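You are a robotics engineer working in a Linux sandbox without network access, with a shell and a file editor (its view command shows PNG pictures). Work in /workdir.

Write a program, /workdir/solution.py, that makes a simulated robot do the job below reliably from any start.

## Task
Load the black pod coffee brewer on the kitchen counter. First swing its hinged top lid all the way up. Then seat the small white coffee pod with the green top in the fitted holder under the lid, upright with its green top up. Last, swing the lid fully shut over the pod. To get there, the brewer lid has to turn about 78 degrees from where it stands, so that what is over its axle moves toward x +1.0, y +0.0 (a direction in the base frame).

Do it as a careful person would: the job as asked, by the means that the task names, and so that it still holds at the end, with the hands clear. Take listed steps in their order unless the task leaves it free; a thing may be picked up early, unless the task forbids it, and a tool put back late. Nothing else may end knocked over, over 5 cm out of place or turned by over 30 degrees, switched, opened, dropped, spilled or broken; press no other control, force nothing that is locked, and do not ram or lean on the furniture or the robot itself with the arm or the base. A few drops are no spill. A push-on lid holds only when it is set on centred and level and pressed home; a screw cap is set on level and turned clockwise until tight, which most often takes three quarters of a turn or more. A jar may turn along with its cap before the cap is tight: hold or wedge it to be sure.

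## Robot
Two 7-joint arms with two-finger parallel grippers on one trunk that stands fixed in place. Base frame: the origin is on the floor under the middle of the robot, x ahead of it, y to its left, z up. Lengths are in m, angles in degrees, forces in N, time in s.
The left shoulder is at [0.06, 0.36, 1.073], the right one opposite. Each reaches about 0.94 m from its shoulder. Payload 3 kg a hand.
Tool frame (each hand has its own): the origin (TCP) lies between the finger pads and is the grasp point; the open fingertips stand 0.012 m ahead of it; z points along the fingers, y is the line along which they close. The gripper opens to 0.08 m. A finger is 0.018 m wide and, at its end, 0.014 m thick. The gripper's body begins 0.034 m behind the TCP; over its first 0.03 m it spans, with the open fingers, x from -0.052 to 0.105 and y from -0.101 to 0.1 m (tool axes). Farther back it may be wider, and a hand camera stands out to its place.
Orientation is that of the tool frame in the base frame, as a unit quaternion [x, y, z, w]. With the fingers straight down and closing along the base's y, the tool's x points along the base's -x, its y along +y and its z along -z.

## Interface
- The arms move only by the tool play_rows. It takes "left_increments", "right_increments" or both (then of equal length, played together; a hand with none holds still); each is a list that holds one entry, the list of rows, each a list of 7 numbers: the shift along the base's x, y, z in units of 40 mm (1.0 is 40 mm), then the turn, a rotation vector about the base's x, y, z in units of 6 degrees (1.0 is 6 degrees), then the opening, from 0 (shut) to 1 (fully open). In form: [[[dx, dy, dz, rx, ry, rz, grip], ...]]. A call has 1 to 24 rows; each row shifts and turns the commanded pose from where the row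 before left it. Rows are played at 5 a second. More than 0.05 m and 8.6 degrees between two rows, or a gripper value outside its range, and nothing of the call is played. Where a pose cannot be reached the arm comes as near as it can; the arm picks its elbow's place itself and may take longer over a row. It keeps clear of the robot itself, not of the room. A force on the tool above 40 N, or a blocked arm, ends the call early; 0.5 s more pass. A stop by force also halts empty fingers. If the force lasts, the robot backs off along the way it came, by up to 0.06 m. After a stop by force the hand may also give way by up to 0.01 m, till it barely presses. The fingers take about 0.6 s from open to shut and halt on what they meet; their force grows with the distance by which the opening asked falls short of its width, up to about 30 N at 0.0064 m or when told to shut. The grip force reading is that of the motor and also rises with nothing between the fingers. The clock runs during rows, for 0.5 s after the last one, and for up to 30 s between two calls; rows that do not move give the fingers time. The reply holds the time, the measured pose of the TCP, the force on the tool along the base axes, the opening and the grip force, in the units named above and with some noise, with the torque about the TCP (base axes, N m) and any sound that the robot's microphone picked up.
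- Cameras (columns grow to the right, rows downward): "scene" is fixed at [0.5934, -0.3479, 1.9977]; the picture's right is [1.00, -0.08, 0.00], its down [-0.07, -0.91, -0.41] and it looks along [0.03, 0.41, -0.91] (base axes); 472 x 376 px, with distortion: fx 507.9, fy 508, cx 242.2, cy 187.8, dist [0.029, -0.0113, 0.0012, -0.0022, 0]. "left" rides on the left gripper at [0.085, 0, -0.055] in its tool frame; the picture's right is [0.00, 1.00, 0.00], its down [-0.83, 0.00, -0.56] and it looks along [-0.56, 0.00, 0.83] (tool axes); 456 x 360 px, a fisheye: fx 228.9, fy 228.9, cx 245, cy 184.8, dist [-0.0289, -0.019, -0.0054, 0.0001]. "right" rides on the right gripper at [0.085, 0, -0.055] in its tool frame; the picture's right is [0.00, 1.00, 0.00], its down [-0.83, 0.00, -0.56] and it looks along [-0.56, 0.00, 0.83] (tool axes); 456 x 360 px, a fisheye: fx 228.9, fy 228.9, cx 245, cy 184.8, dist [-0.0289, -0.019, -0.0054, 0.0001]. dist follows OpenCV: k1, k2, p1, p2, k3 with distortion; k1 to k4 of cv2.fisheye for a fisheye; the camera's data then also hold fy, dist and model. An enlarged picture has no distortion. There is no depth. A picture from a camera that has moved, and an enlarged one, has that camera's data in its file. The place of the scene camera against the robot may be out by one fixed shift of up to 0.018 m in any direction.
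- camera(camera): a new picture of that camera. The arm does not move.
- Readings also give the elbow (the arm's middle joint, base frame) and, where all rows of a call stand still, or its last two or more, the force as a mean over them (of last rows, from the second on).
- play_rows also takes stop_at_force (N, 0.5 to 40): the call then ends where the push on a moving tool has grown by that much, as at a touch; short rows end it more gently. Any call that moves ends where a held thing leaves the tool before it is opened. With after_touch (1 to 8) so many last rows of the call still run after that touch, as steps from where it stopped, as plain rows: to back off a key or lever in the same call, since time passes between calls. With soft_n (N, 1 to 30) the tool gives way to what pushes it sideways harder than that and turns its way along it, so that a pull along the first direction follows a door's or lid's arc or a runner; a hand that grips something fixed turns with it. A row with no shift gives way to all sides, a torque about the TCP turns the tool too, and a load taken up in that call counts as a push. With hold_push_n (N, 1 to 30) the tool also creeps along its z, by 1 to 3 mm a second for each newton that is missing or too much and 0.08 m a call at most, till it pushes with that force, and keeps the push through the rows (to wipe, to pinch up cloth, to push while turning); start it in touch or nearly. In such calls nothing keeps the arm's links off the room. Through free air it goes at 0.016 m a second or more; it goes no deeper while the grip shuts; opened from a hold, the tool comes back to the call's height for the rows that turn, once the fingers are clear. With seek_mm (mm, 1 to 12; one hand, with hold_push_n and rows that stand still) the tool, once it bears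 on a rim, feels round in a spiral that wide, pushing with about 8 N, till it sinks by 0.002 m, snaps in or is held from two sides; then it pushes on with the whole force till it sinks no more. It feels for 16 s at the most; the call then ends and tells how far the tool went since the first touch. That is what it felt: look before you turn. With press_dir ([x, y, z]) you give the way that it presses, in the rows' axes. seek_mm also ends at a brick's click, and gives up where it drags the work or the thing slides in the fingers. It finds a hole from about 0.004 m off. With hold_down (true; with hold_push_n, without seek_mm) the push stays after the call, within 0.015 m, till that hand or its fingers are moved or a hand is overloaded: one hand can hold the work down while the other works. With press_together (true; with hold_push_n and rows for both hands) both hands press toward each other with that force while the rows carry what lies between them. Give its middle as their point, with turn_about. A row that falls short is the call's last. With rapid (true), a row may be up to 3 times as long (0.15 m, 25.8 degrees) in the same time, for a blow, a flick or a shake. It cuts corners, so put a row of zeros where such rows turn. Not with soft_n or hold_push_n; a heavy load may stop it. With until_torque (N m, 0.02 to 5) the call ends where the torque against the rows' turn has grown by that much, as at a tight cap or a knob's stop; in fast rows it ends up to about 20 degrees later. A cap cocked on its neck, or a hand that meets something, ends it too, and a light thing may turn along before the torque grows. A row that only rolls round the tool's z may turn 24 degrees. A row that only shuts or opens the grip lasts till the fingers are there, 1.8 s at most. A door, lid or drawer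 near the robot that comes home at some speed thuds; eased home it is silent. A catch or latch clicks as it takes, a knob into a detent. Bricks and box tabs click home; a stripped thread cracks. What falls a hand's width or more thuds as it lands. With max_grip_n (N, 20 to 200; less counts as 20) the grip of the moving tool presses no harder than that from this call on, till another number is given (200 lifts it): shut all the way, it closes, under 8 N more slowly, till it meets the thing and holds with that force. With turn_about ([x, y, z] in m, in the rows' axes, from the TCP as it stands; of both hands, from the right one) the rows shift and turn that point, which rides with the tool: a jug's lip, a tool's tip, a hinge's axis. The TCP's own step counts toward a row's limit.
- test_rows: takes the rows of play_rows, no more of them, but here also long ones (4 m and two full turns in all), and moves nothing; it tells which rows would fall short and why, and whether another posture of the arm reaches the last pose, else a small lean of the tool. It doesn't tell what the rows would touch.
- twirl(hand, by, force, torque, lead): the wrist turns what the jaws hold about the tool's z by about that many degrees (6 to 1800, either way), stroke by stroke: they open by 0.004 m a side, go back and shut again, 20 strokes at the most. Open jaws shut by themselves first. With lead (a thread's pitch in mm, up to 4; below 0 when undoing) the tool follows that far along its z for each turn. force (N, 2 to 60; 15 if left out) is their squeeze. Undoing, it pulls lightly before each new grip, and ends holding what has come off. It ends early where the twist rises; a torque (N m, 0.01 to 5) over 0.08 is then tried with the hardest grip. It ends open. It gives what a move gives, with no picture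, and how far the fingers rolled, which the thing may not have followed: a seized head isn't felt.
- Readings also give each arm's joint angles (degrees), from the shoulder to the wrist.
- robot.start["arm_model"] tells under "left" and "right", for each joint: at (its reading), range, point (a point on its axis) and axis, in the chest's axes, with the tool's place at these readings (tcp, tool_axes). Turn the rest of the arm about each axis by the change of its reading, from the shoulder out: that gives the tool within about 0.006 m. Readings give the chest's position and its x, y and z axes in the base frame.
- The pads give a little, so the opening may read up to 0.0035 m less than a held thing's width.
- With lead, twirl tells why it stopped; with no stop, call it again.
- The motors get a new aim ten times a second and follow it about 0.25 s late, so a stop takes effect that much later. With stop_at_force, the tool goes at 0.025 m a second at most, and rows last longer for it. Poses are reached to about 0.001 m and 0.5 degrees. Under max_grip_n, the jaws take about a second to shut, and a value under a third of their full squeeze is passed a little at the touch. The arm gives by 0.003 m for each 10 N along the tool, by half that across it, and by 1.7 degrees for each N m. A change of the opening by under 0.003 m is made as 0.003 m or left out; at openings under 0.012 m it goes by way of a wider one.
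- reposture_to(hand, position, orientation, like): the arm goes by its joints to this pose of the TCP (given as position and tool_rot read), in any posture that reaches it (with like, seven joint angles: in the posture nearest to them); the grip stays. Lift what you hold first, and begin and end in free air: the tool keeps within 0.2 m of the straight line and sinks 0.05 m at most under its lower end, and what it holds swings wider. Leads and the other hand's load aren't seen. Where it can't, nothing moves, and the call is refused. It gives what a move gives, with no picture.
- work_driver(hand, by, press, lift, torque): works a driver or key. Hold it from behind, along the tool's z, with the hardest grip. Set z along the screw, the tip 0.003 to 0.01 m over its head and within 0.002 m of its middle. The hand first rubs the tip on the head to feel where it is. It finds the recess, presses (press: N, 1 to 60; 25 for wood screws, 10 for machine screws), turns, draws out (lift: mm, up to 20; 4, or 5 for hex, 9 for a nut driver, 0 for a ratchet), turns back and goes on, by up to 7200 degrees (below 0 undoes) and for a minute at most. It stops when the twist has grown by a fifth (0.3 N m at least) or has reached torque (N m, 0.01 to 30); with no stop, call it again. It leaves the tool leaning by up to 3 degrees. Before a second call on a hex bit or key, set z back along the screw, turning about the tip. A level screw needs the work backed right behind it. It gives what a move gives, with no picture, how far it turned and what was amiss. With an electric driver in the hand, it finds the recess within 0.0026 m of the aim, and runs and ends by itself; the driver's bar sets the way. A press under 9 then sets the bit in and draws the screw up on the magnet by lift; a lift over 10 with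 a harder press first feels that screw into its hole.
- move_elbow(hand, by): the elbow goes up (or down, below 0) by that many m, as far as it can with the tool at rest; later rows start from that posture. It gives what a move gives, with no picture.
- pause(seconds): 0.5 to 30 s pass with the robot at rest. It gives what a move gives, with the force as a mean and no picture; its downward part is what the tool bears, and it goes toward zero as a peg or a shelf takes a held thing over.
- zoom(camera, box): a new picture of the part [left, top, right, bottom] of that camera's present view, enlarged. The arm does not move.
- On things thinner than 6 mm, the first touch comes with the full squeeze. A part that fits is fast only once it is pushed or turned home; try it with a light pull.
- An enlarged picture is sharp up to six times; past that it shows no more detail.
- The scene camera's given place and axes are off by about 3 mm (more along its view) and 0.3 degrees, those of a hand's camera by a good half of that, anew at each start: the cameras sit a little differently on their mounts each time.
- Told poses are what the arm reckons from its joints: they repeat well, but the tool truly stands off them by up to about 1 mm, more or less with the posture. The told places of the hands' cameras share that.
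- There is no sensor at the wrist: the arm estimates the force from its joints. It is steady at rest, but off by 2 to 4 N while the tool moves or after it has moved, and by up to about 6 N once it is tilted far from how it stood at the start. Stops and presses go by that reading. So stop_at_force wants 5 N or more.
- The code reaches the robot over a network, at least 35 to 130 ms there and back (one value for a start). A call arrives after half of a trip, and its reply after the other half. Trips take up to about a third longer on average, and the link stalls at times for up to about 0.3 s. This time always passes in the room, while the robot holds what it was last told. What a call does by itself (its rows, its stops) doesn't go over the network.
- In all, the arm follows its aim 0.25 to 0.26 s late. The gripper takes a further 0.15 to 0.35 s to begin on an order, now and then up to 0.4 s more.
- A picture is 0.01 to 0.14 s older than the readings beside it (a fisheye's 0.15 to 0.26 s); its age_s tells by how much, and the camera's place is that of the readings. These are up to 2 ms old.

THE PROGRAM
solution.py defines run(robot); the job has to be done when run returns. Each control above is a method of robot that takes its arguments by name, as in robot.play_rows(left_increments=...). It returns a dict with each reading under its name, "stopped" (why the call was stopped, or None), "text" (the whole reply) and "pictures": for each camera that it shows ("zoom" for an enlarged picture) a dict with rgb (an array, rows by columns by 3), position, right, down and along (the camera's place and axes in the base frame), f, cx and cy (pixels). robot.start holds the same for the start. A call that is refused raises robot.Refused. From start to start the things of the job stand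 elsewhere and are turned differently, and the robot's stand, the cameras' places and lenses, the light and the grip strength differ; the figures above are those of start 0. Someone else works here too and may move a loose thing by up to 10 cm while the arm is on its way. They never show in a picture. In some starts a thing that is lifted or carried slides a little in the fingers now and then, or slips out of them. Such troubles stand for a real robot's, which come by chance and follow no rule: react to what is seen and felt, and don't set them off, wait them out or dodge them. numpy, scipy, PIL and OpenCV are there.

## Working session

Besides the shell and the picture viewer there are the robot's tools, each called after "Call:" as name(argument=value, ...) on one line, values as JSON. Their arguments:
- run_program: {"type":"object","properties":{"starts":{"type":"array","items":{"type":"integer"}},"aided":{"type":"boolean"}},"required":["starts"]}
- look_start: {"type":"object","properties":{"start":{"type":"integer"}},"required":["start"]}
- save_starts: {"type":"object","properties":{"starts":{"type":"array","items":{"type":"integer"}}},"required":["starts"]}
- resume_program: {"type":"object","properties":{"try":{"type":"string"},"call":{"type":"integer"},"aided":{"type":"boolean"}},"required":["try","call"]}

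Start 0 reads:
clock: 0.0
left_position: [0.394, 0.1138, 1.4183]
left_tool_rot: [0.002, 1.0, 0.0, 0.0]
left_wrist_force: [0.0, 0.0, 0.0]
left_moment: [0.0, 0.0, 0.0]
left_opening: 0.08
left_grip_force: 0.1
left_joint angles: [23.7, -13.9, 9.7, 80.7, 2.5, 113.0, 33.9]
left_elbow: [0.0569, 0.3461, 1.399]
right_position: [0.3573, -0.2035, 1.4429]
right_tool_rot: [0.001, 1.0, 0.0, -0.001]
right_wrist_force: [0.0, 0.0, 0.0]
right_moment: [0.0, 0.0, 0.0]
right_opening: 0.08
right_grip_force: 0.1
right_joint angles: [13.7, -24.0, 8.4, 85.3, 3.9, 118.5, 23.4]
right_elbow: [0.0038, -0.361, 1.3951]
chest position: [0.0001, -0.0, 1.0732]
chest axes: [[1.0, -0.0004, 0.0], [0.0004, 1.0, 0.0], [0.0, 0.0, 1.0]]
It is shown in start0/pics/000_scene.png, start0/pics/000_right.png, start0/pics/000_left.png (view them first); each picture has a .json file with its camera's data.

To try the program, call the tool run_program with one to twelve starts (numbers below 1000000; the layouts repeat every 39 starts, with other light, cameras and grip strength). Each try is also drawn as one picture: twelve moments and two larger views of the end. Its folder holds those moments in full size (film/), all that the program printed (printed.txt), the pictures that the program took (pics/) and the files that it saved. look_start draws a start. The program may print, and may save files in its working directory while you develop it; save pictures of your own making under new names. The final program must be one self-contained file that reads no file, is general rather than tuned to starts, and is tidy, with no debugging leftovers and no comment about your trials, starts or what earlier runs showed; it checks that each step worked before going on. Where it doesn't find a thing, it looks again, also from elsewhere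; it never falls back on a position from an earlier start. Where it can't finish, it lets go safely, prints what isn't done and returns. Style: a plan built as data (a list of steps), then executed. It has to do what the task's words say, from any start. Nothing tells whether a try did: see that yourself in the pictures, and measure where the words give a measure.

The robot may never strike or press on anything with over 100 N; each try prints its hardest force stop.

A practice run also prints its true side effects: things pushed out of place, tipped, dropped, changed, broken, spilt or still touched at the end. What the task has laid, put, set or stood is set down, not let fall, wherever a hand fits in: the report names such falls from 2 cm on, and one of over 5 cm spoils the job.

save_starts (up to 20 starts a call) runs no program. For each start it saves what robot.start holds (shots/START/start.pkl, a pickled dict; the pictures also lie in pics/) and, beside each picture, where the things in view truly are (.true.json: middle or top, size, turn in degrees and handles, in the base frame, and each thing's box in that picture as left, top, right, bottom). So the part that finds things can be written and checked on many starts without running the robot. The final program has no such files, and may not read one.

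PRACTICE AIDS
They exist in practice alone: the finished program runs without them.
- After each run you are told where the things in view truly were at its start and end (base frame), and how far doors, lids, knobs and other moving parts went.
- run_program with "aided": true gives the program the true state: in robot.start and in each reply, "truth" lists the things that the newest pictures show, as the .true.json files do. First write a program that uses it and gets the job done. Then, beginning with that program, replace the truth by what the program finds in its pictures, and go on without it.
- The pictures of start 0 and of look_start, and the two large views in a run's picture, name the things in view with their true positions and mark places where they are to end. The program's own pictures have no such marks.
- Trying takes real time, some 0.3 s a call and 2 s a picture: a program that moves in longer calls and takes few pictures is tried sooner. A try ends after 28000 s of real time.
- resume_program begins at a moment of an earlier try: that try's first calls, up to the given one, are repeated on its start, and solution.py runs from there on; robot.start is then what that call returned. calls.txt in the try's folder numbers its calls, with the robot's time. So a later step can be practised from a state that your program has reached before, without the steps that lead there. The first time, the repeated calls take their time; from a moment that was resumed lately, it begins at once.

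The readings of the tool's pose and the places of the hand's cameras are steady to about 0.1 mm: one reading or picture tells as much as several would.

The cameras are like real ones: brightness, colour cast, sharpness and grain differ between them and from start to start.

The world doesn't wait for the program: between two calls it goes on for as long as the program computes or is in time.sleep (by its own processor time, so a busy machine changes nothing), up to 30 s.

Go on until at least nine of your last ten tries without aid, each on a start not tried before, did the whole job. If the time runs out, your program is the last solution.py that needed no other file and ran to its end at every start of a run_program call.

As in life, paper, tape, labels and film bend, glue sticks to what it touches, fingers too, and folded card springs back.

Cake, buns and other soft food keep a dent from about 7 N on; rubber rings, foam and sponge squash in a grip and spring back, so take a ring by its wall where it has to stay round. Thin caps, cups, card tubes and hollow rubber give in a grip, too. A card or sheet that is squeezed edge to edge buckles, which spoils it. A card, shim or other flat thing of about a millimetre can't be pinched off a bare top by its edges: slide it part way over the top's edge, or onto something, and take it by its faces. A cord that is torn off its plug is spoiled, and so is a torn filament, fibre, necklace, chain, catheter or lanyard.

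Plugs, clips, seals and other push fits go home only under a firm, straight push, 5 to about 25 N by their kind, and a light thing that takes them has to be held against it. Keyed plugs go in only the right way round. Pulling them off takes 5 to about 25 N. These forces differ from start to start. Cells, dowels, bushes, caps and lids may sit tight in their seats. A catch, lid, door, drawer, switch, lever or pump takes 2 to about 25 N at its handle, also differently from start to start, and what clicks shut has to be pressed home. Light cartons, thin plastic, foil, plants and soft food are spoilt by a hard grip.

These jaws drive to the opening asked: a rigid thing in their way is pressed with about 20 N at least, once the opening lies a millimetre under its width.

```bash
cd /workdir; ls -laR . | head -50; cat start0/pics/*.json; nproc; python3 --version
```

```text
.:
total 16
drwxr-xr-x  4 agent agent 4096 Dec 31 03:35 .
drwxr-xr-x 22 root  root  4096 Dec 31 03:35 ..
drwxr-xr-x  2 agent agent 4096 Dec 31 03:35 pics
drwxr-xr-x  3 agent agent 4096 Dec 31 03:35 start0

./pics:
total 8
drwxr-xr-x 2 agent agent 4096 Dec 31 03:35 .
drwxr-xr-x 4 agent agent 4096 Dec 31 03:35 ..

./start0:
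total 12
drwxr-xr-x 3 agent agent 4096 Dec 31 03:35 .
drwxr-xr-x 4 agent agent 4096 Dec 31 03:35 ..
drwxr-xr-x 2 agent agent 4096 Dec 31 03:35 pics

./start0/pics:
total 732
drwxr-xr-x 2 agent agent   4096 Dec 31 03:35 .
drwxr-xr-x 3 agent agent   4096 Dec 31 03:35 ..
-rw-r--r-- 1 agent agent    273 Jan  1  1970 000_left.json
-rw-r--r-- 1 agent agent 234700 Jan  1  1970 000_left.png
-rw-r--r-- 1 agent agent    273 Jan  1  1970 000_right.json
-rw-r--r-- 1 agent agent 238318 Jan  1  1970 000_right.png
-rw-r--r-- 1 agent agent    275 Jan  1  1970 000_scene.json
-rw-r--r-- 1 agent agent 246088 Jan  1  1970 000_scene.png
{"position": [0.3096, 0.1131, 1.4734], "right": [0.0026, 1.0, 0.0002], "down": [0.8274, -0.0023, 0.5616], "along": [0.5616, -0.0014, -0.8274], "f": 228.9, "cx": 245.0, "cy": 184.8, "fy": 228.9, "dist": [-0.0289, -0.019, -0.0054, 0.0001], "model": "fisheye", "age_s": 0.179}{"position": [0.2719, -0.2031, 1.4981], "right": [0.0018, 1.0, 0.0002], "down": [0.8277, -0.0017, 0.5612], "along": [0.5612, -0.0009, -0.8277], "f": 228.9, "cx": 245.0, "cy": 184.8, "fy": 228.9, "dist": [-0.0289, -0.019, -0.0054, 0.0001], "model": "fisheye", "age_s": 0.19}{"position": [0.5934, -0.3479, 1.9977], "right": [0.997, -0.0776, 0.0], "down": [-0.0707, -0.9093, -0.4101], "along": [0.0318, 0.4089, -0.912], "f": 507.9, "cx": 242.2, "cy": 187.8, "fy": 508.0, "dist": [0.029, -0.0113, 0.0012, -0.0022, 0], "model": "radial", "age_s": 0.091}2
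Python 3.13.15
```

View /workdir/start0/pics/000_scene.png

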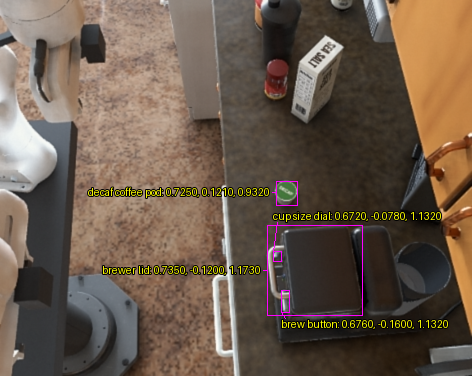

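View /workdir/start0/pics/000_right.png

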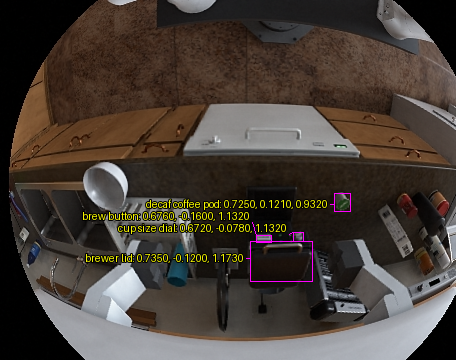

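View /workdir/start0/pics/000_left.png

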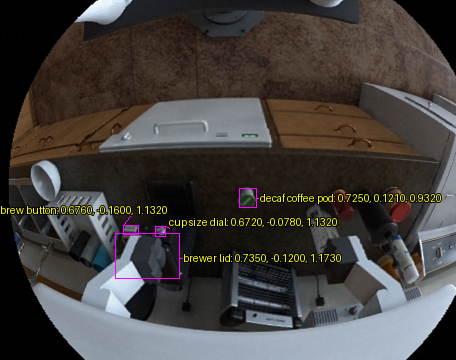

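Call:
save_starts(starts=[0,1,2,3,4,5,6,7,8,9,10,11,12,13,14,15,16,17,18,19])

```text
shots/0: start.pkl, pics/000_scene.true.json, pics/000_right.true.json, pics/000_left.true.json
shots/1: start.pkl, pics/000_scene.true.json, pics/000_right.true.json, pics/000_left.true.json
shots/2: start.pkl, pics/000_scene.true.json, pics/000_right.true.json, pics/000_left.true.json
shots/3: start.pkl, pics/000_scene.true.json, pics/000_right.true.json, pics/000_left.true.json
shots/4: start.pkl, pics/000_scene.true.json, pics/000_right.true.json, pics/000_left.true.json
shots/5: start.pkl, pics/000_scene.true.json, pics/000_right.true.json, pics/000_left.true.json
shots/6: start.pkl, pics/000_scene.true.json, pics/000_right.true.json, pics/000_left.true.json
shots/7: start.pkl, pics/000_scene.true.json, pics/000_right.true.json, pics/000_left.true.json
shots/8: start.pkl, pics/000_scene.true.json, pics/000_right.true.json, pics/000_left.true.json
shots/9: start.pkl, pics/000_scene.true.json, pics/000_right.true.json, pics/000_left.true.json
shots/10: start.pkl, pics/000_scene.true.json, pics/000_right.true.json, pics/000_left.true.json
shots/11: start.pkl, pics/000_scene.true.json, pics/000_right.true.json, pics/000_left.true.json
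shots/12: start.pkl, pics/000_scene.true.json, pics/000_right.true.json, pics/000_left.true.json
shots/13: start.pkl, pics/000_scene.true.json, pics/000_right.true.json, pics/000_left.true.json
shots/14: start.pkl, pics/000_scene.true.json, pics/000_right.true.json, pics/000_left.true.json
shots/15: start.pkl, pics/000_scene.true.json, pics/000_right.true.json, pics/000_left.true.json
shots/16: start.pkl, pics/000_scene.true.json, pics/000_right.true.json, pics/000_left.true.json
shots/17: start.pkl, pics/000_scene.true.json, pics/000_right.true.json, pics/000_left.true.json
shots/18: start.pkl, pics/000_scene.true.json, pics/000_right.true.json, pics/000_left.true.json
shots/19: start.pkl, pics/000_scene.true.json, pics/000_right.true.json, pics/000_left.true.json
```

Call:
look_start(start=1)

```text
clock: 0.0
left_position: [0.4465, 0.1899, 1.4179]
left_tool_rot: [0.0, 1.0, 0.0, 0.0]
left_wrist_force: [0.0, 0.0, 0.0]
left_moment: [0.0, 0.0, 0.0]
left_opening: 0.0802
left_grip_force: 0.0
left_joint angles: [12.7, -12.6, 8.6, 79.4, 2.0, 113.0, 21.9]
left_elbow: [0.0683, 0.3461, 1.3991]
right_position: [0.3104, -0.1289, 1.4862]
right_tool_rot: [0.001, 1.0, 0.0, 0.0]
right_wrist_force: [0.0, 0.0, 0.0]
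right_moment: [0.0, 0.0, 0.0]
right_opening: 0.0802
right_grip_force: 0.1
right_joint angles: [32.8, -16.2, 6.5, 69.8, 2.3, 126.3, 40.4]
right_elbow: [0.0468, -0.3569, 1.3991]
chest position: [-0.0001, -0.0002, 1.073]
chest axes: [[1.0, -0.0004, 0.0], [0.0004, 1.0, 0.0], [0.0, 0.0, 1.0]]
pictures: runs/002_start1/pics/000_scene.png, runs/002_start1/pics/000_right.png, runs/002_start1/pics/000_left.png
```

Call:
save_starts(starts=[20,21,22,23,24,25,26,27,28,29,30,31,32,33,34,35,36,37,38])

```text
shots/20: start.pkl, pics/000_scene.true.json, pics/000_right.true.json, pics/000_left.true.json
shots/21: start.pkl, pics/000_scene.true.json, pics/000_right.true.json, pics/000_left.true.json
shots/22: start.pkl, pics/000_scene.true.json, pics/000_right.true.json, pics/000_left.true.json
shots/23: start.pkl, pics/000_scene.true.json, pics/000_right.true.json, pics/000_left.true.json
shots/24: start.pkl, pics/000_scene.true.json, pics/000_right.true.json, pics/000_left.true.json
shots/25: start.pkl, pics/000_scene.true.json, pics/000_right.true.json, pics/000_left.true.json
shots/26: start.pkl, pics/000_scene.true.json, pics/000_right.true.json, pics/000_left.true.json
shots/27: start.pkl, pics/000_scene.true.json, pics/000_right.true.json, pics/000_left.true.json
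shots/28: start.pkl, pics/000_scene.true.json, pics/000_right.true.json, pics/000_left.true.json
shots/29: start.pkl, pics/000_scene.true.json, pics/000_right.true.json, pics/000_left.true.json
shots/30: start.pkl, pics/000_scene.true.json, pics/000_right.true.json, pics/000_left.true.json
shots/31: start.pkl, pics/000_scene.true.json, pics/000_right.true.json, pics/000_left.true.json
shots/32: start.pkl, pics/000_scene.true.json, pics/000_right.true.json, pics/000_left.true.json
shots/33: start.pkl, pics/000_scene.true.json, pics/000_right.true.json, pics/000_left.true.json
shots/34: start.pkl, pics/000_scene.true.json, pics/000_right.true.json, pics/000_left.true.json
shots/35: start.pkl, pics/000_scene.true.json, pics/000_right.true.json, pics/000_left.true.json
shots/36: start.pkl, pics/000_scene.true.json, pics/000_right.true.json, pics/000_left.true.json
shots/37: start.pkl, pics/000_scene.true.json, pics/000_right.true.json, pics/000_left.true.json
shots/38: start.pkl, pics/000_scene.true.json, pics/000_right.true.json, pics/000_left.true.json
```

```bash
cd /workdir; ls shots/0 shots/0/pics; cat shots/0/pics/000_scene.true.json; echo; cat shots/1/pics/000_scene.true.json; python3 -c "
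import pickle
d=pickle.load(open('shots/0/start.pkl','rb'))
for k,v in d.items():
    if k=='pictures':
        for c,p in v.items(): print(c,{a:(b.shape if hasattr(b,'shape') else b) for a,b in p.items()})
    else: print(k,repr(v))
"
```

```text
shots/0:
pics
start.pkl

shots/0/pics:
000_left.json
000_left.png
000_left.true.json
000_right.json
000_right.png
000_right.true.json
000_scene.json
000_scene.png
000_scene.true.json
{"time_s": 0.0, "things": [{"name": "brewer lid", "centre": [0.735, -0.12, 1.173], "handles": [[0.656, -0.12, 1.173]], "moves": "turns", "axis": [0.0, 1.0, 0.0], "pivot": [0.795, -0.12, 1.172], "now": -0.0, "shut_open": [0.0, 80.0], "box": [267, 225, 362, 315]}, {"name": "decaf coffee pod", "centre": [0.725, 0.121, 0.932], "size": [0.03, 0.03, 0.044], "yaw": -38.0, "tilt": 0, "foot_top_z": [0.91, 0.954], "box": [276, 181, 297, 205]}, {"name": "cup size dial", "centre": [0.672, -0.078, 1.132], "handles": [[0.669, -0.078, 1.132]], "moves": "turns", "axis": [1.0, 0.0, 0.0], "pivot": [0.679, -0.078, 1.132], "now": 60.0, "shut_open": [0.0, 120.0], "box": [273, 251, 281, 261]}, {"name": "brew button", "centre": [0.676, -0.16, 1.132], "handles": [[0.672, -0.16, 1.132]], "moves": "slides", "axis": [1.0, 0.0, 0.0], "now": -0.0, "shut_open": [0.0, 0.003], "box": [281, 290, 289, 312]}]}
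{"time_s": 0.0, "things": [{"name": "brewer lid", "centre": [0.735, -0.07, 1.173], "handles": [[0.656, -0.07, 1.173]], "moves": "turns", "axis": [0.0, 1.0, 0.0], "pivot": [0.795, -0.07, 1.172], "now": -0.0, "shut_open": [0.0, 80.0], "box": [139, 190, 218, 269]}, {"name": "decaf coffee pod", "centre": [0.614, 0.188, 0.932], "size": [0.03, 0.03, 0.044], "yaw": 91.0, "tilt": 0, "foot_top_z": [0.91, 0.954], "box": [259, 316, 280, 338]}, {"name": "cup size dial", "centre": [0.672, -0.028, 1.132], "handles": [[0.669, -0.028, 1.132]], "moves": "turns", "axis": [1.0, 0.0, 0.0], "pivot": [0.679, -0.028, 1.132], "now": 60.0, "shut_open": [0.0, 120.0], "box": [208, 235, 216, 245]}]}stopped None
text 'clock: 0.0\nleft_position: [0.394, 0.1138, 1.4183]\nleft_tool_rot: [0.002, 1.0, 0.0, 0.0]\nleft_wrist_force: [0.0, 0.0, 0.0]\nleft_moment: [0.0, 0.0, 0.0]\nleft_opening: 0.08\nleft_grip_force: 0.1\nleft_joint angles: [23.7, -13.9, 9.7, 80.7, 2.5, 113.0, 33.9]\nleft_elbow: [0.0569, 0.3461, 1.399]\nright_position: [0.3573, -0.2035, 1.4429]\nright_tool_rot: [0.001, 1.0, 0.0, -0.001]\nright_wrist_force: [0.0, 0.0, 0.0]\nright_moment: [0.0, 0.0, 0.0]\nright_opening: 0.08\nright_grip_force: 0.1\nright_joint angles: [13.7, -24.0, 8.4, 85.3, 3.9, 118.5, 23.4]\nright_elbow: [0.0038, -0.361, 1.3951]\nchest position: [0.0001, -0.0, 1.0732]\nchest axes: [[1.0, -0.0004, 0.0], [0.0004, 1.0, 0.0], [0.0, 0.0, 1.0]]'
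clock 0.0
left_position [0.394, 0.1138, 1.4183]
left_tool_rot [0.002, 1.0, 0.0, 0.0]
left_wrist_force [0.0, 0.0, 0.0]
left_moment [0.0, 0.0, 0.0]
left_opening 0.08
left_grip_force 0.1
left_joint angles [23.7, -13.9, 9.7, 80.7, 2.5, 113.0, 33.9]
left_elbow [0.0569, 0.3461, 1.399]
right_position [0.3573, -0.2035, 1.4429]
right_tool_rot [0.001, 1.0, 0.0, -0.001]
right_wrist_force [0.0, 0.0, 0.0]
right_moment [0.0, 0.0, 0.0]
right_opening 0.08
right_grip_force 0.1
right_joint angles [13.7, -24.0, 8.4, 85.3, 3.9, 118.5, 23.4]
right_elbow [0.0038, -0.361, 1.3951]
chest position [0.0001, -0.0, 1.0732]
chest axes [[1.0, -0.0004, 0.0], [0.0004, 1.0, 0.0], [0.0, 0.0, 1.0]]
scene {'position': (3,), 'right': (3,), 'down': (3,), 'along': (3,), 'f': 507.9, 'cx': 242.2, 'cy': 187.8, 'fy': 508.0, 'dist': (5,), 'model': 'radial', 'age_s': 0.091, 'rgb': (376, 472, 3)}
right {'position': (3,), 'right': (3,), 'down': (3,), 'along': (3,), 'f': 228.9, 'cx': 245.0, 'cy': 184.8, 'fy': 228.9, 'dist': (4,), 'model': 'fisheye', 'age_s': 0.19, 'rgb': (360, 456, 3)}
left {'position': (3,), 'right': (3,), 'down': (3,), 'along': (3,), 'f': 228.9, 'cx': 245.0, 'cy': 184.8, 'fy': 228.9, 'dist': (4,), 'model': 'fisheye', 'age_s': 0.179, 'rgb': (360, 456, 3)}
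arm_model {'left': {'at': [23.68, -13.93, 9.66, 80.7, 2.54, 113.03, 33.92], 'range': [[-164.0, 164.0], [-99.0, 99.0], [-164.0, 164.0], [6.0, 174.0], [-164.0, 164.0], [-33.0, 179.0], [-209.0, 119.0]], 'point': [[0.06, 0.36, 0.0], [0.06, 0.36, 0.0], [-0.0097, 0.3906, 0.3067], [0.0571, 0.3462, 0.3263], [0.3212, 0.1633, 0.5523], [0.3212, 0.1633, 0.5523], [0.3941, 0.114, 0.4452]], 'axis': [[0.0, 0.0, -1.0], [0.4017, 0.9158, 0.0], [0.2204, -0.0967, -0.9706], [0.5452, 0.8374, 0.0404], [-0.7626, 0.5153, -0.3909], [0.5601, 0.8284, -0.0005], [0.0005, 0.0003, 1.0]], 'slides': [False, False, False, False, False, False, False], 'tcp': [0.394, 0.114, 0.3452], 'tool_axes': [[-1.0, 0.0024, 0.0005], [0.0024, 1.0, -0.0003], [-0.0005, -0.0003, -1.0]]}, 'right': {'at': [13.74, -24.03, 8.4, 85.33, 3.91, 118.47, 23.38], 'range': [[-164.0, 164.0], [-99.0, 99.0], [-164.0, 164.0], [6.0, 174.0], [-164.0, 164.0], [-33.0, 179.0], [-209.0, 119.0]], 'point': [[0.06, -0.36, 0.0], [0.06, -0.36, 0.0], [-0.065, -0.3906, 0.2886], [0.0045, -0.3612, 0.3218], [0.2766, -0.2381, 0.577], [0.2766, -0.2381, 0.577], [0.3573, -0.2033, 0.4699]], 'axis': [[0.0, 0.0, 1.0], [-0.2375, 0.9714, 0.0], [-0.3956, -0.0967, 0.9133], [-0.3645, 0.9293, -0.0595], [0.808, 0.3474, 0.4759], [-0.3953, 0.9186, 0.0006], [-0.001, 0.0002, -1.0]], 'slides': [False, False, False, False, False, False, False], 'tcp': [0.3572, -0.2033, 0.3699], 'tool_axes': [[-1.0, 0.0016, 0.001], [0.0016, 1.0, 0.0002], [-0.001, 0.0002, -1.0]]}}
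```

```bash
cd /workdir; cat > tab.py <<'E'
import json,pickle,glob
for s in range(39):
    d=pickle.load(open(f'shots/{s}/start.pkl','rb'))
    T={}
    vis={}
    for c in ['scene','left','right']:
        for t in json.load(open(f'shots/{s}/pics/000_{c}.true.json'))['things']:
            T[t['name']]=t; vis.setdefault(t['name'],[]).append(c[0])
    l=T.get('brewer lid'); p=[t for n,t in T.items() if 'pod' in n]
    print(s,l['centre'],l['handles'],l['axis'],l['pivot'],l['now'],''.join(vis['brewer lid']),[(q['name'],q['centre'],q['size'],''.join(vis[q['name']])) for q in p],[n for n in T if 'pod' not in n and n not in('brewer lid','cup size dial','brew button')])
    print('     ',d['left_position'],d['right_position'],d['chest position'],d['pictures']['scene']['position'],d['pictures']['scene']['along'].round(2),d['pictures']['scene']['rgb'].shape,d['pictures']['scene']['f'],d['pictures']['left']['rgb'].shape,d['pictures']['left']['f'],d['pictures']['left']['model'])
E
python3 tab.py
python3 -c "
from PIL import Image
for k in range(4):
    W=Image.new('RGB',(472*4,376*3))
    for i in range(12):
        s=k*12+i
        if s>38:break
        W.paste(Image.open(f'shots/{s}/pics/000_scene.png'),(472*(i%4),376*(i//4)))
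    W.save(f'pics/m_scene{k}.png')
"
```

```text
0 [0.735, -0.12, 1.173] [[0.656, -0.12, 1.173]] [0.0, 1.0, 0.0] [0.795, -0.12, 1.172] -0.0 slr [('decaf coffee pod', [0.725, 0.121, 0.932], [0.03, 0.03, 0.044], 'slr')] []
      [0.394, 0.1138, 1.4183] [0.3573, -0.2035, 1.4429] [0.0001, -0.0, 1.0732] [ 0.5934 -0.3479  1.9977] [ 0.03  0.41 -0.91] (376, 472, 3) 507.9 (360, 456, 3) 228.9 fisheye
1 [0.735, -0.07, 1.173] [[0.656, -0.07, 1.173]] [0.0, 1.0, 0.0] [0.795, -0.07, 1.172] -0.0 slr [('decaf coffee pod', [0.614, 0.188, 0.932], [0.03, 0.03, 0.044], 'slr')] []
      [0.4465, 0.1899, 1.4179] [0.3104, -0.1289, 1.4862] [-0.0001, -0.0002, 1.073] [0.6834 0.1728 2.0555] [-0.12 -0.3  -0.95] (376, 472, 3) 429.5 (360, 456, 3) 228.9 fisheye
2 [0.835, -0.12, 1.173] [[0.756, -0.12, 1.173]] [0.0, 1.0, 0.0] [0.895, -0.12, 1.172] -0.0 slr [('decaf coffee pod', [0.799, 0.038, 0.932], [0.03, 0.03, 0.044], 'slr')] []
      [0.3829, 0.1458, 1.4182] [0.419, -0.2435, 1.419] [-0.0, 0.0001, 1.0731] [ 0.4578 -0.2965  2.0237] [ 0.35  0.32 -0.88] (376, 472, 3) 507.9 (360, 456, 3) 228.9 fisheye
3 [0.835, -0.12, 1.173] [[0.756, -0.12, 1.173]] [0.0, 1.0, 0.0] [0.895, -0.12, 1.172] -0.0 slr [('decaf coffee pod', [0.79, 0.037, 0.932], [0.03, 0.03, 0.044], 'slr')] []
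      [0.3173, 0.1105, 1.4608] [0.3009, -0.1496, 1.4899] [-0.0, -0.0, 1.0731] [0.8519 0.0622 2.0646] [-0.29 -0.25 -0.92] (376, 472, 3) 382.6 (360, 456, 3) 228.9 fisheye
4 [0.735, -0.12, 1.173] [[0.656, -0.12, 1.173]] [0.0, 1.0, 0.0] [0.795, -0.12, 1.172] -0.0 slr [('decaf coffee pod', [0.69, 0.062, 0.932], [0.03, 0.03, 0.044], 'slr')] []
      [0.3943, 0.1134, 1.418] [0.3536, -0.2083, 1.4648] [-0.0, -0.0001, 1.073] [ 0.6881 -0.3353  1.9959] [-0.13  0.44 -0.89] (376, 472, 3) 507.9 (360, 456, 3) 228.9 fisheye
5 [0.785, -0.17, 1.173] [[0.706, -0.17, 1.173]] [0.0, 1.0, 0.0] [0.845, -0.17, 1.172] -0.0 slr [('decaf coffee pod', [0.708, 0.05, 0.932], [0.03, 0.03, 0.044], 'slr')] []
      [0.3949, 0.1136, 1.418] [0.2793, -0.1874, 1.4948] [-0.0, -0.0, 1.0728] [0.4358 0.0204 2.1003] [ 0.28 -0.15 -0.95] (376, 472, 3) 430.6 (360, 456, 3) 228.9 fisheye
6 [0.785, -0.07, 1.173] [[0.706, -0.07, 1.173]] [0.0, 1.0, 0.0] [0.845, -0.07, 1.172] -0.0 slr [('decaf coffee pod', [0.768, 0.264, 0.932], [0.03, 0.03, 0.044], 'slr')] []
      [0.4442, 0.1963, 1.4178] [0.4353, -0.2131, 1.418] [0.0, 0.0001, 1.073] [0.6359 0.1354 2.0842] [ 0.03 -0.12 -0.99] (376, 472, 3) 479.3 (360, 456, 3) 228.9 fisheye
7 [0.785, -0.07, 1.173] [[0.706, -0.07, 1.173]] [0.0, 1.0, 0.0] [0.845, -0.07, 1.172] -0.0 slr [('decaf coffee pod', [0.877, 0.185, 0.932], [0.03, 0.03, 0.044], 'slr')] []
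      [0.3811, 0.1539, 1.4185] [0.3173, -0.1108, 1.4474] [0.0001, 0.0001, 1.0731] [0.7918 0.3008 2.0584] [-0.15 -0.36 -0.92] (376, 472, 3) 396.6 (360, 456, 3) 228.9 fisheye
8 [0.785, -0.12, 1.173] [[0.706, -0.12, 1.173]] [0.0, 1.0, 0.0] [0.845, -0.12, 1.172] -0.0 slr [('decaf coffee pod', [0.673, 0.032, 0.932], [0.03, 0.03, 0.044], 'slr')] []
      [0.3143, 0.1189, 1.4604] [0.4422, -0.315, 1.4389] [0.0, 0.0001, 1.073] [ 0.7585 -0.3285  2.0236] [-0.2   0.44 -0.87] (376, 472, 3) 485.9 (360, 456, 3) 228.9 fisheye
9 [0.835, -0.12, 1.173] [[0.756, -0.12, 1.173]] [0.0, 1.0, 0.0] [0.895, -0.12, 1.172] -0.0 slr [('decaf coffee pod', [0.834, 0.279, 0.932], [0.03, 0.03, 0.044], 'slr')] []
      [0.3183, 0.1074, 1.4655] [0.3509, -0.2128, 1.4619] [0.0001, -0.0, 1.0729] [0.621  0.3542 2.0878] [-0.02 -0.36 -0.93] (376, 472, 3) 422.8 (360, 456, 3) 228.9 fisheye
10 [0.735, -0.07, 1.173] [[0.656, -0.07, 1.173]] [0.0, 1.0, 0.0] [0.795, -0.07, 1.172] -0.0 slr [('decaf coffee pod', [0.721, 0.05, 0.932], [0.03, 0.03, 0.044], 'slr')] []
      [0.307, 0.137, 1.4731] [0.3079, -0.1337, 1.4731] [-0.0, -0.0001, 1.0732] [ 0.6372 -0.0823  2.0619] [-0.15  0.15 -0.98] (376, 472, 3) 382.8 (360, 456, 3) 228.9 fisheye
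11 [0.785, -0.12, 1.173] [[0.706, -0.12, 1.173]] [0.0, 1.0, 0.0] [0.845, -0.12, 1.172] -0.0 slr [('decaf coffee pod', [0.727, 0.155, 0.932], [0.03, 0.03, 0.044], 'slr')] []
      [0.3972, 0.1048, 1.4184] [0.299, -0.1528, 1.4837] [-0.0, -0.0001, 1.0728] [0.6819 0.0541 2.094 ] [-0.08 -0.18 -0.98] (376, 472, 3) 442.3 (360, 456, 3) 228.9 fisheye
12 [0.735, -0.12, 1.173] [[0.656, -0.12, 1.173]] [0.0, 1.0, 0.0] [0.795, -0.12, 1.172] -0.0 slr [('decaf coffee pod', [0.741, 0.101, 0.932], [0.03, 0.03, 0.044], 'slr')] []
      [0.3818, 0.1511, 1.4183] [0.2942, -0.162, 1.4665] [0.0001, -0.0, 1.073] [ 0.5004 -0.0978  2.0804] [ 0.13  0.05 -0.99] (376, 472, 3) 503.6 (360, 456, 3) 228.9 fisheye
13 [0.785, -0.12, 1.173] [[0.706, -0.12, 1.173]] [0.0, 1.0, 0.0] [0.845, -0.12, 1.172] -0.0 slr [('decaf coffee pod', [0.787, 0.029, 0.932], [0.03, 0.03, 0.044], 'slr')] []
      [0.3265, 0.0798, 1.4721] [0.4711, -0.3284, 1.4188] [-0.0001, -0.0002, 1.0731] [0.5321 0.0102 2.0795] [ 0.21 -0.14 -0.97] (376, 472, 3) 507.9 (360, 456, 3) 228.9 fisheye
14 [0.735, -0.12, 1.173] [[0.656, -0.12, 1.173]] [0.0, 1.0, 0.0] [0.795, -0.12, 1.172] -0.0 slr [('decaf coffee pod', [0.736, 0.258, 0.932], [0.03, 0.03, 0.044], 'slr')] []
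      [0.3947, 0.1149, 1.4173] [0.4125, -0.256, 1.4184] [-0.0001, -0.0001, 1.0728] [ 0.3945 -0.1467  2.0746] [ 0.25  0.16 -0.96] (376, 472, 3) 507.9 (360, 456, 3) 228.9 fisheye
15 [0.785, -0.17, 1.173] [[0.706, -0.17, 1.173]] [0.0, 1.0, 0.0] [0.845, -0.17, 1.172] -0.0 slr [('decaf coffee pod', [0.797, 0.02, 0.932], [0.03, 0.03, 0.044], 'slr')] []
      [0.3918, 0.1234, 1.4181] [0.2889, -0.1712, 1.5004] [-0.0001, 0.0002, 1.0731] [0.6296 0.2093 2.0687] [-0.04 -0.38 -0.92] (376, 472, 3) 437.8 (360, 456, 3) 228.9 fisheye
16 [0.785, -0.12, 1.173] [[0.706, -0.12, 1.173]] [0.0, 1.0, 0.0] [0.845, -0.12, 1.172] -0.0 slr [('decaf coffee pod', [0.685, 0.104, 0.932], [0.03, 0.03, 0.044], 'slr')] []
      [0.3899, 0.1287, 1.4186] [0.4507, -0.2516, 1.4186] [-0.0001, 0.0001, 1.0728] [0.5101 0.2439 1.9956] [ 0.16 -0.4  -0.9 ] (376, 472, 3) 415.9 (360, 456, 3) 228.9 fisheye
17 [0.785, -0.12, 1.173] [[0.706, -0.12, 1.173]] [0.0, 1.0, 0.0] [0.845, -0.12, 1.172] -0.0 slr [('decaf coffee pod', [0.814, 0.045, 0.932], [0.03, 0.03, 0.044], 'slr')] []
      [0.3915, 0.1243, 1.4181] [0.4427, -0.1981, 1.4182] [0.0001, 0.0001, 1.0729] [ 0.5456 -0.1132  2.0537] [ 0.16  0.05 -0.99] (376, 472, 3) 478.4 (360, 456, 3) 228.9 fisheye
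18 [0.835, -0.12, 1.173] [[0.756, -0.12, 1.173]] [0.0, 1.0, 0.0] [0.895, -0.12, 1.172] -0.0 slr [('decaf coffee pod', [0.841, 0.12, 0.932], [0.03, 0.03, 0.044], 'slr')] []
      [0.3993, 0.0963, 1.4181] [0.4313, -0.221, 1.4176] [0.0, -0.0, 1.0732] [0.4889 0.0266 2.0697] [ 0.35 -0.08 -0.93] (376, 472, 3) 490.0 (360, 456, 3) 228.9 fisheye
19 [0.785, -0.17, 1.173] [[0.706, -0.17, 1.173]] [0.0, 1.0, 0.0] [0.845, -0.17, 1.172] -0.0 slr [('decaf coffee pod', [0.753, 0.247, 0.932], [0.03, 0.03, 0.044], 'slr')] []
      [0.3279, 0.0718, 1.4184] [0.4117, -0.2569, 1.4182] [-0.0, -0.0001, 1.073] [0.6627 0.2591 2.073 ] [-0.05 -0.29 -0.96] (376, 472, 3) 408.8 (360, 456, 3) 228.9 fisheye
20 [0.785, -0.12, 1.173] [[0.706, -0.12, 1.173]] [0.0, 1.0, 0.0] [0.845, -0.12, 1.172] -0.0 slr [('decaf coffee pod', [0.713, 0.257, 0.932], [0.03, 0.03, 0.044], 'slr')] []
      [0.31, 0.129, 1.4881] [0.3764, -0.1633, 1.4447] [-0.0001, -0.0, 1.0731] [0.6923 0.3519 2.055 ] [-0.12 -0.38 -0.92] (376, 472, 3) 398.7 (360, 456, 3) 228.9 fisheye
21 [0.785, -0.07, 1.173] [[0.706, -0.07, 1.173]] [0.0, 1.0, 0.0] [0.845, -0.07, 1.172] -0.0 slr [('decaf coffee pod', [0.68, 0.075, 0.932], [0.03, 0.03, 0.044], 'slr')] []
      [0.4463, 0.1899, 1.4181] [0.3793, -0.1569, 1.4179] [0.0001, -0.0, 1.073] [0.7717 0.2947 2.0008] [-0.15 -0.44 -0.89] (376, 472, 3) 507.9 (360, 456, 3) 228.9 fisheye
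22 [0.785, -0.17, 1.173] [[0.706, -0.17, 1.173]] [0.0, 1.0, 0.0] [0.845, -0.17, 1.172] -0.0 slr [('decaf coffee pod', [0.866, 0.211, 0.932], [0.03, 0.03, 0.044], 'slr')] []
      [0.3193, 0.1039, 1.4566] [0.4383, -0.2079, 1.418] [-0.0, -0.0001, 1.0729] [0.6397 0.0837 2.1316] [ 0.05 -0.16 -0.99] (376, 472, 3) 448.5 (360, 456, 3) 228.9 fisheye
23 [0.785, -0.12, 1.173] [[0.706, -0.12, 1.173]] [0.0, 1.0, 0.0] [0.845, -0.12, 1.172] -0.0 slr [('decaf coffee pod', [0.674, 0.157, 0.932], [0.03, 0.03, 0.044], 'slr')] []
      [0.3232, 0.0904, 1.4703] [0.42, -0.2444, 1.4184] [-0.0001, -0.0, 1.0729] [0.7386 0.2205 2.0278] [-0.13 -0.36 -0.92] (376, 472, 3) 427.2 (360, 456, 3) 228.9 fisheye
24 [0.785, -0.12, 1.173] [[0.706, -0.12, 1.173]] [0.0, 1.0, 0.0] [0.845, -0.12, 1.172] -0.0 slr [('decaf coffee pod', [0.662, 0.222, 0.932], [0.03, 0.03, 0.044], 'slr')] []
      [0.3879, 0.1346, 1.4182] [0.4446, -0.1941, 1.4176] [0.0001, -0.0, 1.0731] [0.5314 0.0982 2.0762] [ 0.09 -0.16 -0.98] (376, 472, 3) 370.8 (360, 456, 3) 228.9 fisheye
25 [0.785, -0.17, 1.173] [[0.706, -0.17, 1.173]] [0.0, 1.0, 0.0] [0.845, -0.17, 1.172] -0.0 slr [('decaf coffee pod', [0.762, 0.281, 0.932], [0.03, 0.03, 0.044], 'slr')] []
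      [0.3136, 0.1209, 1.4804] [0.4426, -0.1981, 1.4191] [-0.0002, 0.0001, 1.073] [ 0.6575 -0.0661  2.1235] [-0.05  0.12 -0.99] (376, 472, 3) 354.3 (360, 456, 3) 228.9 fisheye
26 [0.785, -0.12, 1.173] [[0.706, -0.12, 1.173]] [0.0, 1.0, 0.0] [0.845, -0.12, 1.172] -0.0 slr [('decaf coffee pod', [0.876, 0.28, 0.932], [0.03, 0.03, 0.044], 'slr')] []
      [0.3181, 0.1088, 1.4405] [0.3812, -0.1527, 1.4451] [0.0, 0.0002, 1.0733] [0.7785 0.1513 2.1234] [-0.11 -0.16 -0.98] (376, 472, 3) 342.4 (360, 456, 3) 228.9 fisheye
27 [0.835, -0.07, 1.173] [[0.756, -0.07, 1.173]] [0.0, 1.0, 0.0] [0.895, -0.07, 1.172] -0.0 slr [('decaf coffee pod', [0.795, 0.137, 0.932], [0.03, 0.03, 0.044], 'slr')] []
      [0.3798, 0.1557, 1.4182] [0.3105, -0.1277, 1.4779] [0.0, -0.0, 1.073] [ 0.6965 -0.2547  2.054 ] [-0.04  0.39 -0.92] (376, 472, 3) 507.9 (360, 456, 3) 228.9 fisheye
28 [0.785, -0.17, 1.173] [[0.706, -0.17, 1.173]] [0.0, 1.0, 0.0] [0.845, -0.17, 1.172] -0.0 slr [('decaf coffee pod', [0.877, 0.126, 0.932], [0.03, 0.03, 0.044], 'slr')] []
      [0.33, 0.0624, 1.4181] [0.3681, -0.1817, 1.4472] [-0.0001, -0.0003, 1.0731] [0.6925 0.1465 2.0965] [-0.01 -0.27 -0.96] (376, 472, 3) 445.2 (360, 456, 3) 228.9 fisheye
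29 [0.735, -0.12, 1.173] [[0.656, -0.12, 1.173]] [0.0, 1.0, 0.0] [0.795, -0.12, 1.172] -0.0 slr [('decaf coffee pod', [0.796, 0.146, 0.932], [0.03, 0.03, 0.044], 'slr')] []
      [0.3913, 0.1259, 1.4182] [0.4419, -0.2008, 1.4187] [0.0001, 0.0, 1.073] [0.3422 0.1008 2.0313] [ 0.44 -0.19 -0.88] (376, 472, 3) 507.8 (360, 456, 3) 228.9 fisheye
30 [0.785, -0.12, 1.173] [[0.706, -0.12, 1.173]] [0.0, 1.0, 0.0] [0.845, -0.12, 1.172] -0.0 slr [('decaf coffee pod', [0.722, 0.285, 0.932], [0.03, 0.03, 0.044], 'slr')] []
      [0.3835, 0.1458, 1.4184] [0.4391, -0.207, 1.4175] [0.0, 0.0001, 1.073] [0.7889 0.0991 2.071 ] [-0.23 -0.15 -0.96] (376, 472, 3) 426.8 (360, 456, 3) 228.9 fisheye
31 [0.835, -0.17, 1.173] [[0.756, -0.17, 1.173]] [0.0, 1.0, 0.0] [0.895, -0.17, 1.172] -0.0 slr [('decaf coffee pod', [0.831, 0.271, 0.932], [0.03, 0.03, 0.044], 'slr')] []
      [0.3186, 0.1059, 1.4551] [0.3013, -0.1479, 1.4756] [-0.0001, 0.0, 1.073] [0.6656 0.0767 2.1473] [-0.14 -0.15 -0.98] (376, 472, 3) 286.4 (360, 456, 3) 228.9 fisheye
32 [0.735, -0.12, 1.173] [[0.656, -0.12, 1.173]] [0.0, 1.0, 0.0] [0.795, -0.12, 1.172] -0.0 slr [('decaf coffee pod', [0.635, 0.168, 0.932], [0.03, 0.03, 0.044], 'slr')] []
      [0.3833, 0.1465, 1.4182] [0.3093, -0.1315, 1.4556] [0.0, 0.0001, 1.0729] [ 0.5529 -0.3047  2.0244] [ 0.1   0.37 -0.92] (376, 472, 3) 507.9 (360, 456, 3) 228.9 fisheye
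33 [0.785, -0.17, 1.173] [[0.706, -0.17, 1.173]] [0.0, 1.0, 0.0] [0.845, -0.17, 1.172] -0.0 slr [('decaf coffee pod', [0.686, 0.18, 0.932], [0.03, 0.03, 0.044], 'slr')] []
      [0.3139, 0.1191, 1.4573] [0.2962, -0.1595, 1.4846] [-0.0, -0.0001, 1.0728] [0.7687 0.1501 2.0824] [-0.18 -0.29 -0.94] (376, 472, 3) 399.8 (360, 456, 3) 228.9 fisheye
34 [0.735, -0.12, 1.173] [[0.656, -0.12, 1.173]] [0.0, 1.0, 0.0] [0.795, -0.12, 1.172] -0.0 slr [('decaf coffee pod', [0.659, 0.297, 0.932], [0.03, 0.03, 0.044], 'slr')] []
      [0.3904, 0.1268, 1.4181] [0.4218, -0.2389, 1.4189] [-0.0, -0.0001, 1.073] [ 0.5483 -0.0929  2.0816] [ 0.09  0.13 -0.99] (376, 472, 3) 490.8 (360, 456, 3) 228.9 fisheye
35 [0.785, -0.17, 1.173] [[0.706, -0.17, 1.173]] [0.0, 1.0, 0.0] [0.845, -0.17, 1.172] -0.0 slr [('decaf coffee pod', [0.877, 0.235, 0.932], [0.03, 0.03, 0.044], 'slr')] []
      [0.3904, 0.1279, 1.4178] [0.4439, -0.1957, 1.4184] [-0.0, -0.0, 1.0728] [ 0.7287 -0.2491  2.0723] [-0.1   0.32 -0.94] (376, 472, 3) 507.9 (360, 456, 3) 228.9 fisheye
36 [0.785, -0.12, 1.173] [[0.706, -0.12, 1.173]] [0.0, 1.0, 0.0] [0.845, -0.12, 1.172] -0.0 slr [('decaf coffee pod', [0.84, 0.185, 0.932], [0.03, 0.03, 0.044], 'slr')] []
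      [0.3928, 0.1189, 1.4182] [0.4291, -0.2264, 1.4176] [0.0, 0.0002, 1.073] [ 0.5214 -0.0679  2.0996] [ 0.16  0.04 -0.99] (376, 472, 3) 494.2 (360, 456, 3) 228.9 fisheye
37 [0.785, -0.12, 1.173] [[0.706, -0.12, 1.173]] [0.0, 1.0, 0.0] [0.845, -0.12, 1.172] -0.0 slr [('decaf coffee pod', [0.739, 0.103, 0.932], [0.03, 0.03, 0.044], 'slr')] []
      [0.3984, 0.0999, 1.4181] [0.4238, -0.2355, 1.418] [-0.0, 0.0, 1.073] [0.8018 0.1346 2.0125] [-0.2  -0.3  -0.93] (376, 472, 3) 424.2 (360, 456, 3) 228.9 fisheye
38 [0.785, -0.07, 1.173] [[0.706, -0.07, 1.173]] [0.0, 1.0, 0.0] [0.845, -0.07, 1.172] -0.0 slr [('decaf coffee pod', [0.779, 0.392, 0.932], [0.03, 0.03, 0.044], 'slr')] []
      [0.3098, 0.1306, 1.4742] [0.3, -0.1499, 1.4834] [-0.0, 0.0, 1.0729] [0.669  0.1148 2.1392] [-0.1  -0.13 -0.99] (376, 472, 3) 290.9 (360, 456, 3) 228.9 fisheye
```

View /workdir/pics/m_scene0.png

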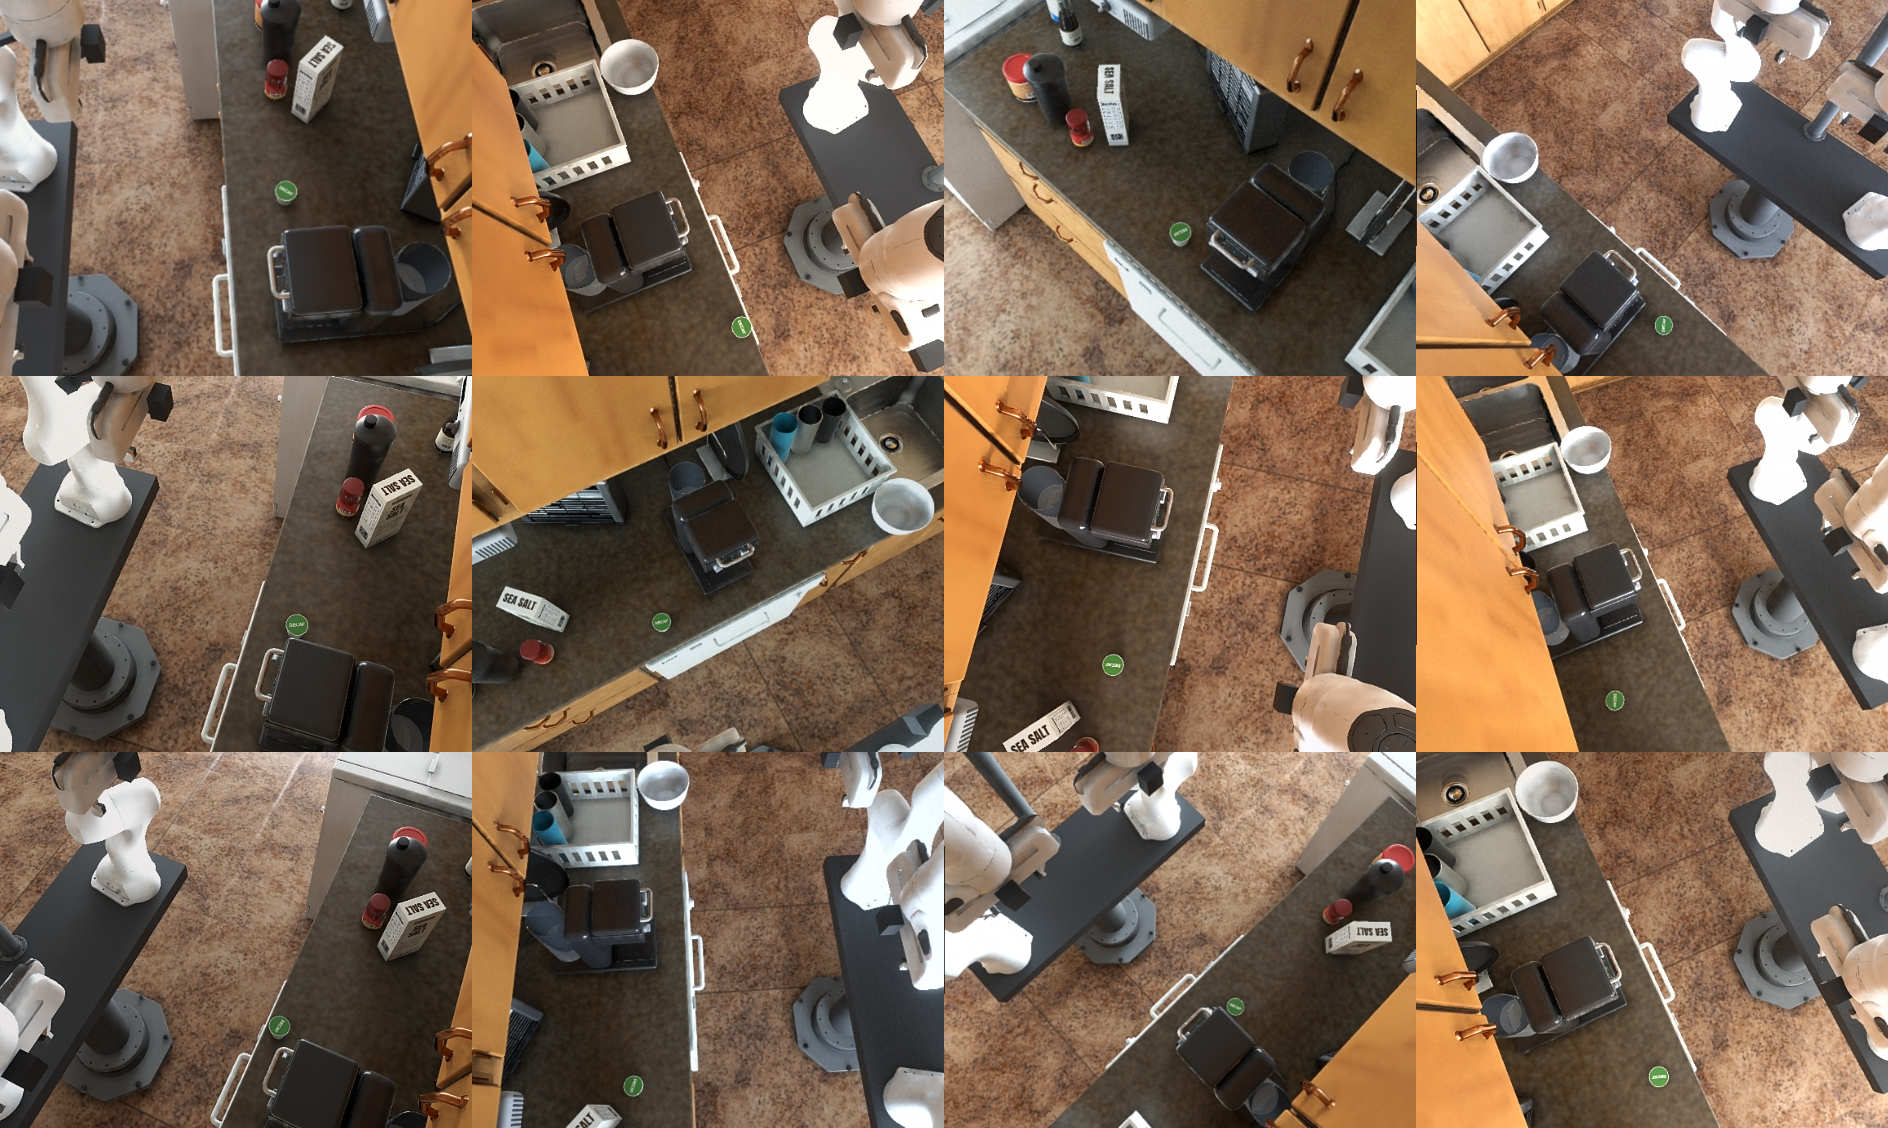

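```bash
cd /workdir; python3 -c "
from PIL import Image
W=Image.new('RGB',(456*4,360*3))
for i,s in enumerate([2,7,13,22,26,38]):
    for j,c in enumerate(['left','right']):
        k=2*i+j
        W.paste(Image.open(f'shots/{s}/pics/000_{c}.png'),(456*(k%4),360*(k//4)))
W.save(f'pics/m_hand.png')
"
```

```text
(no output)
```

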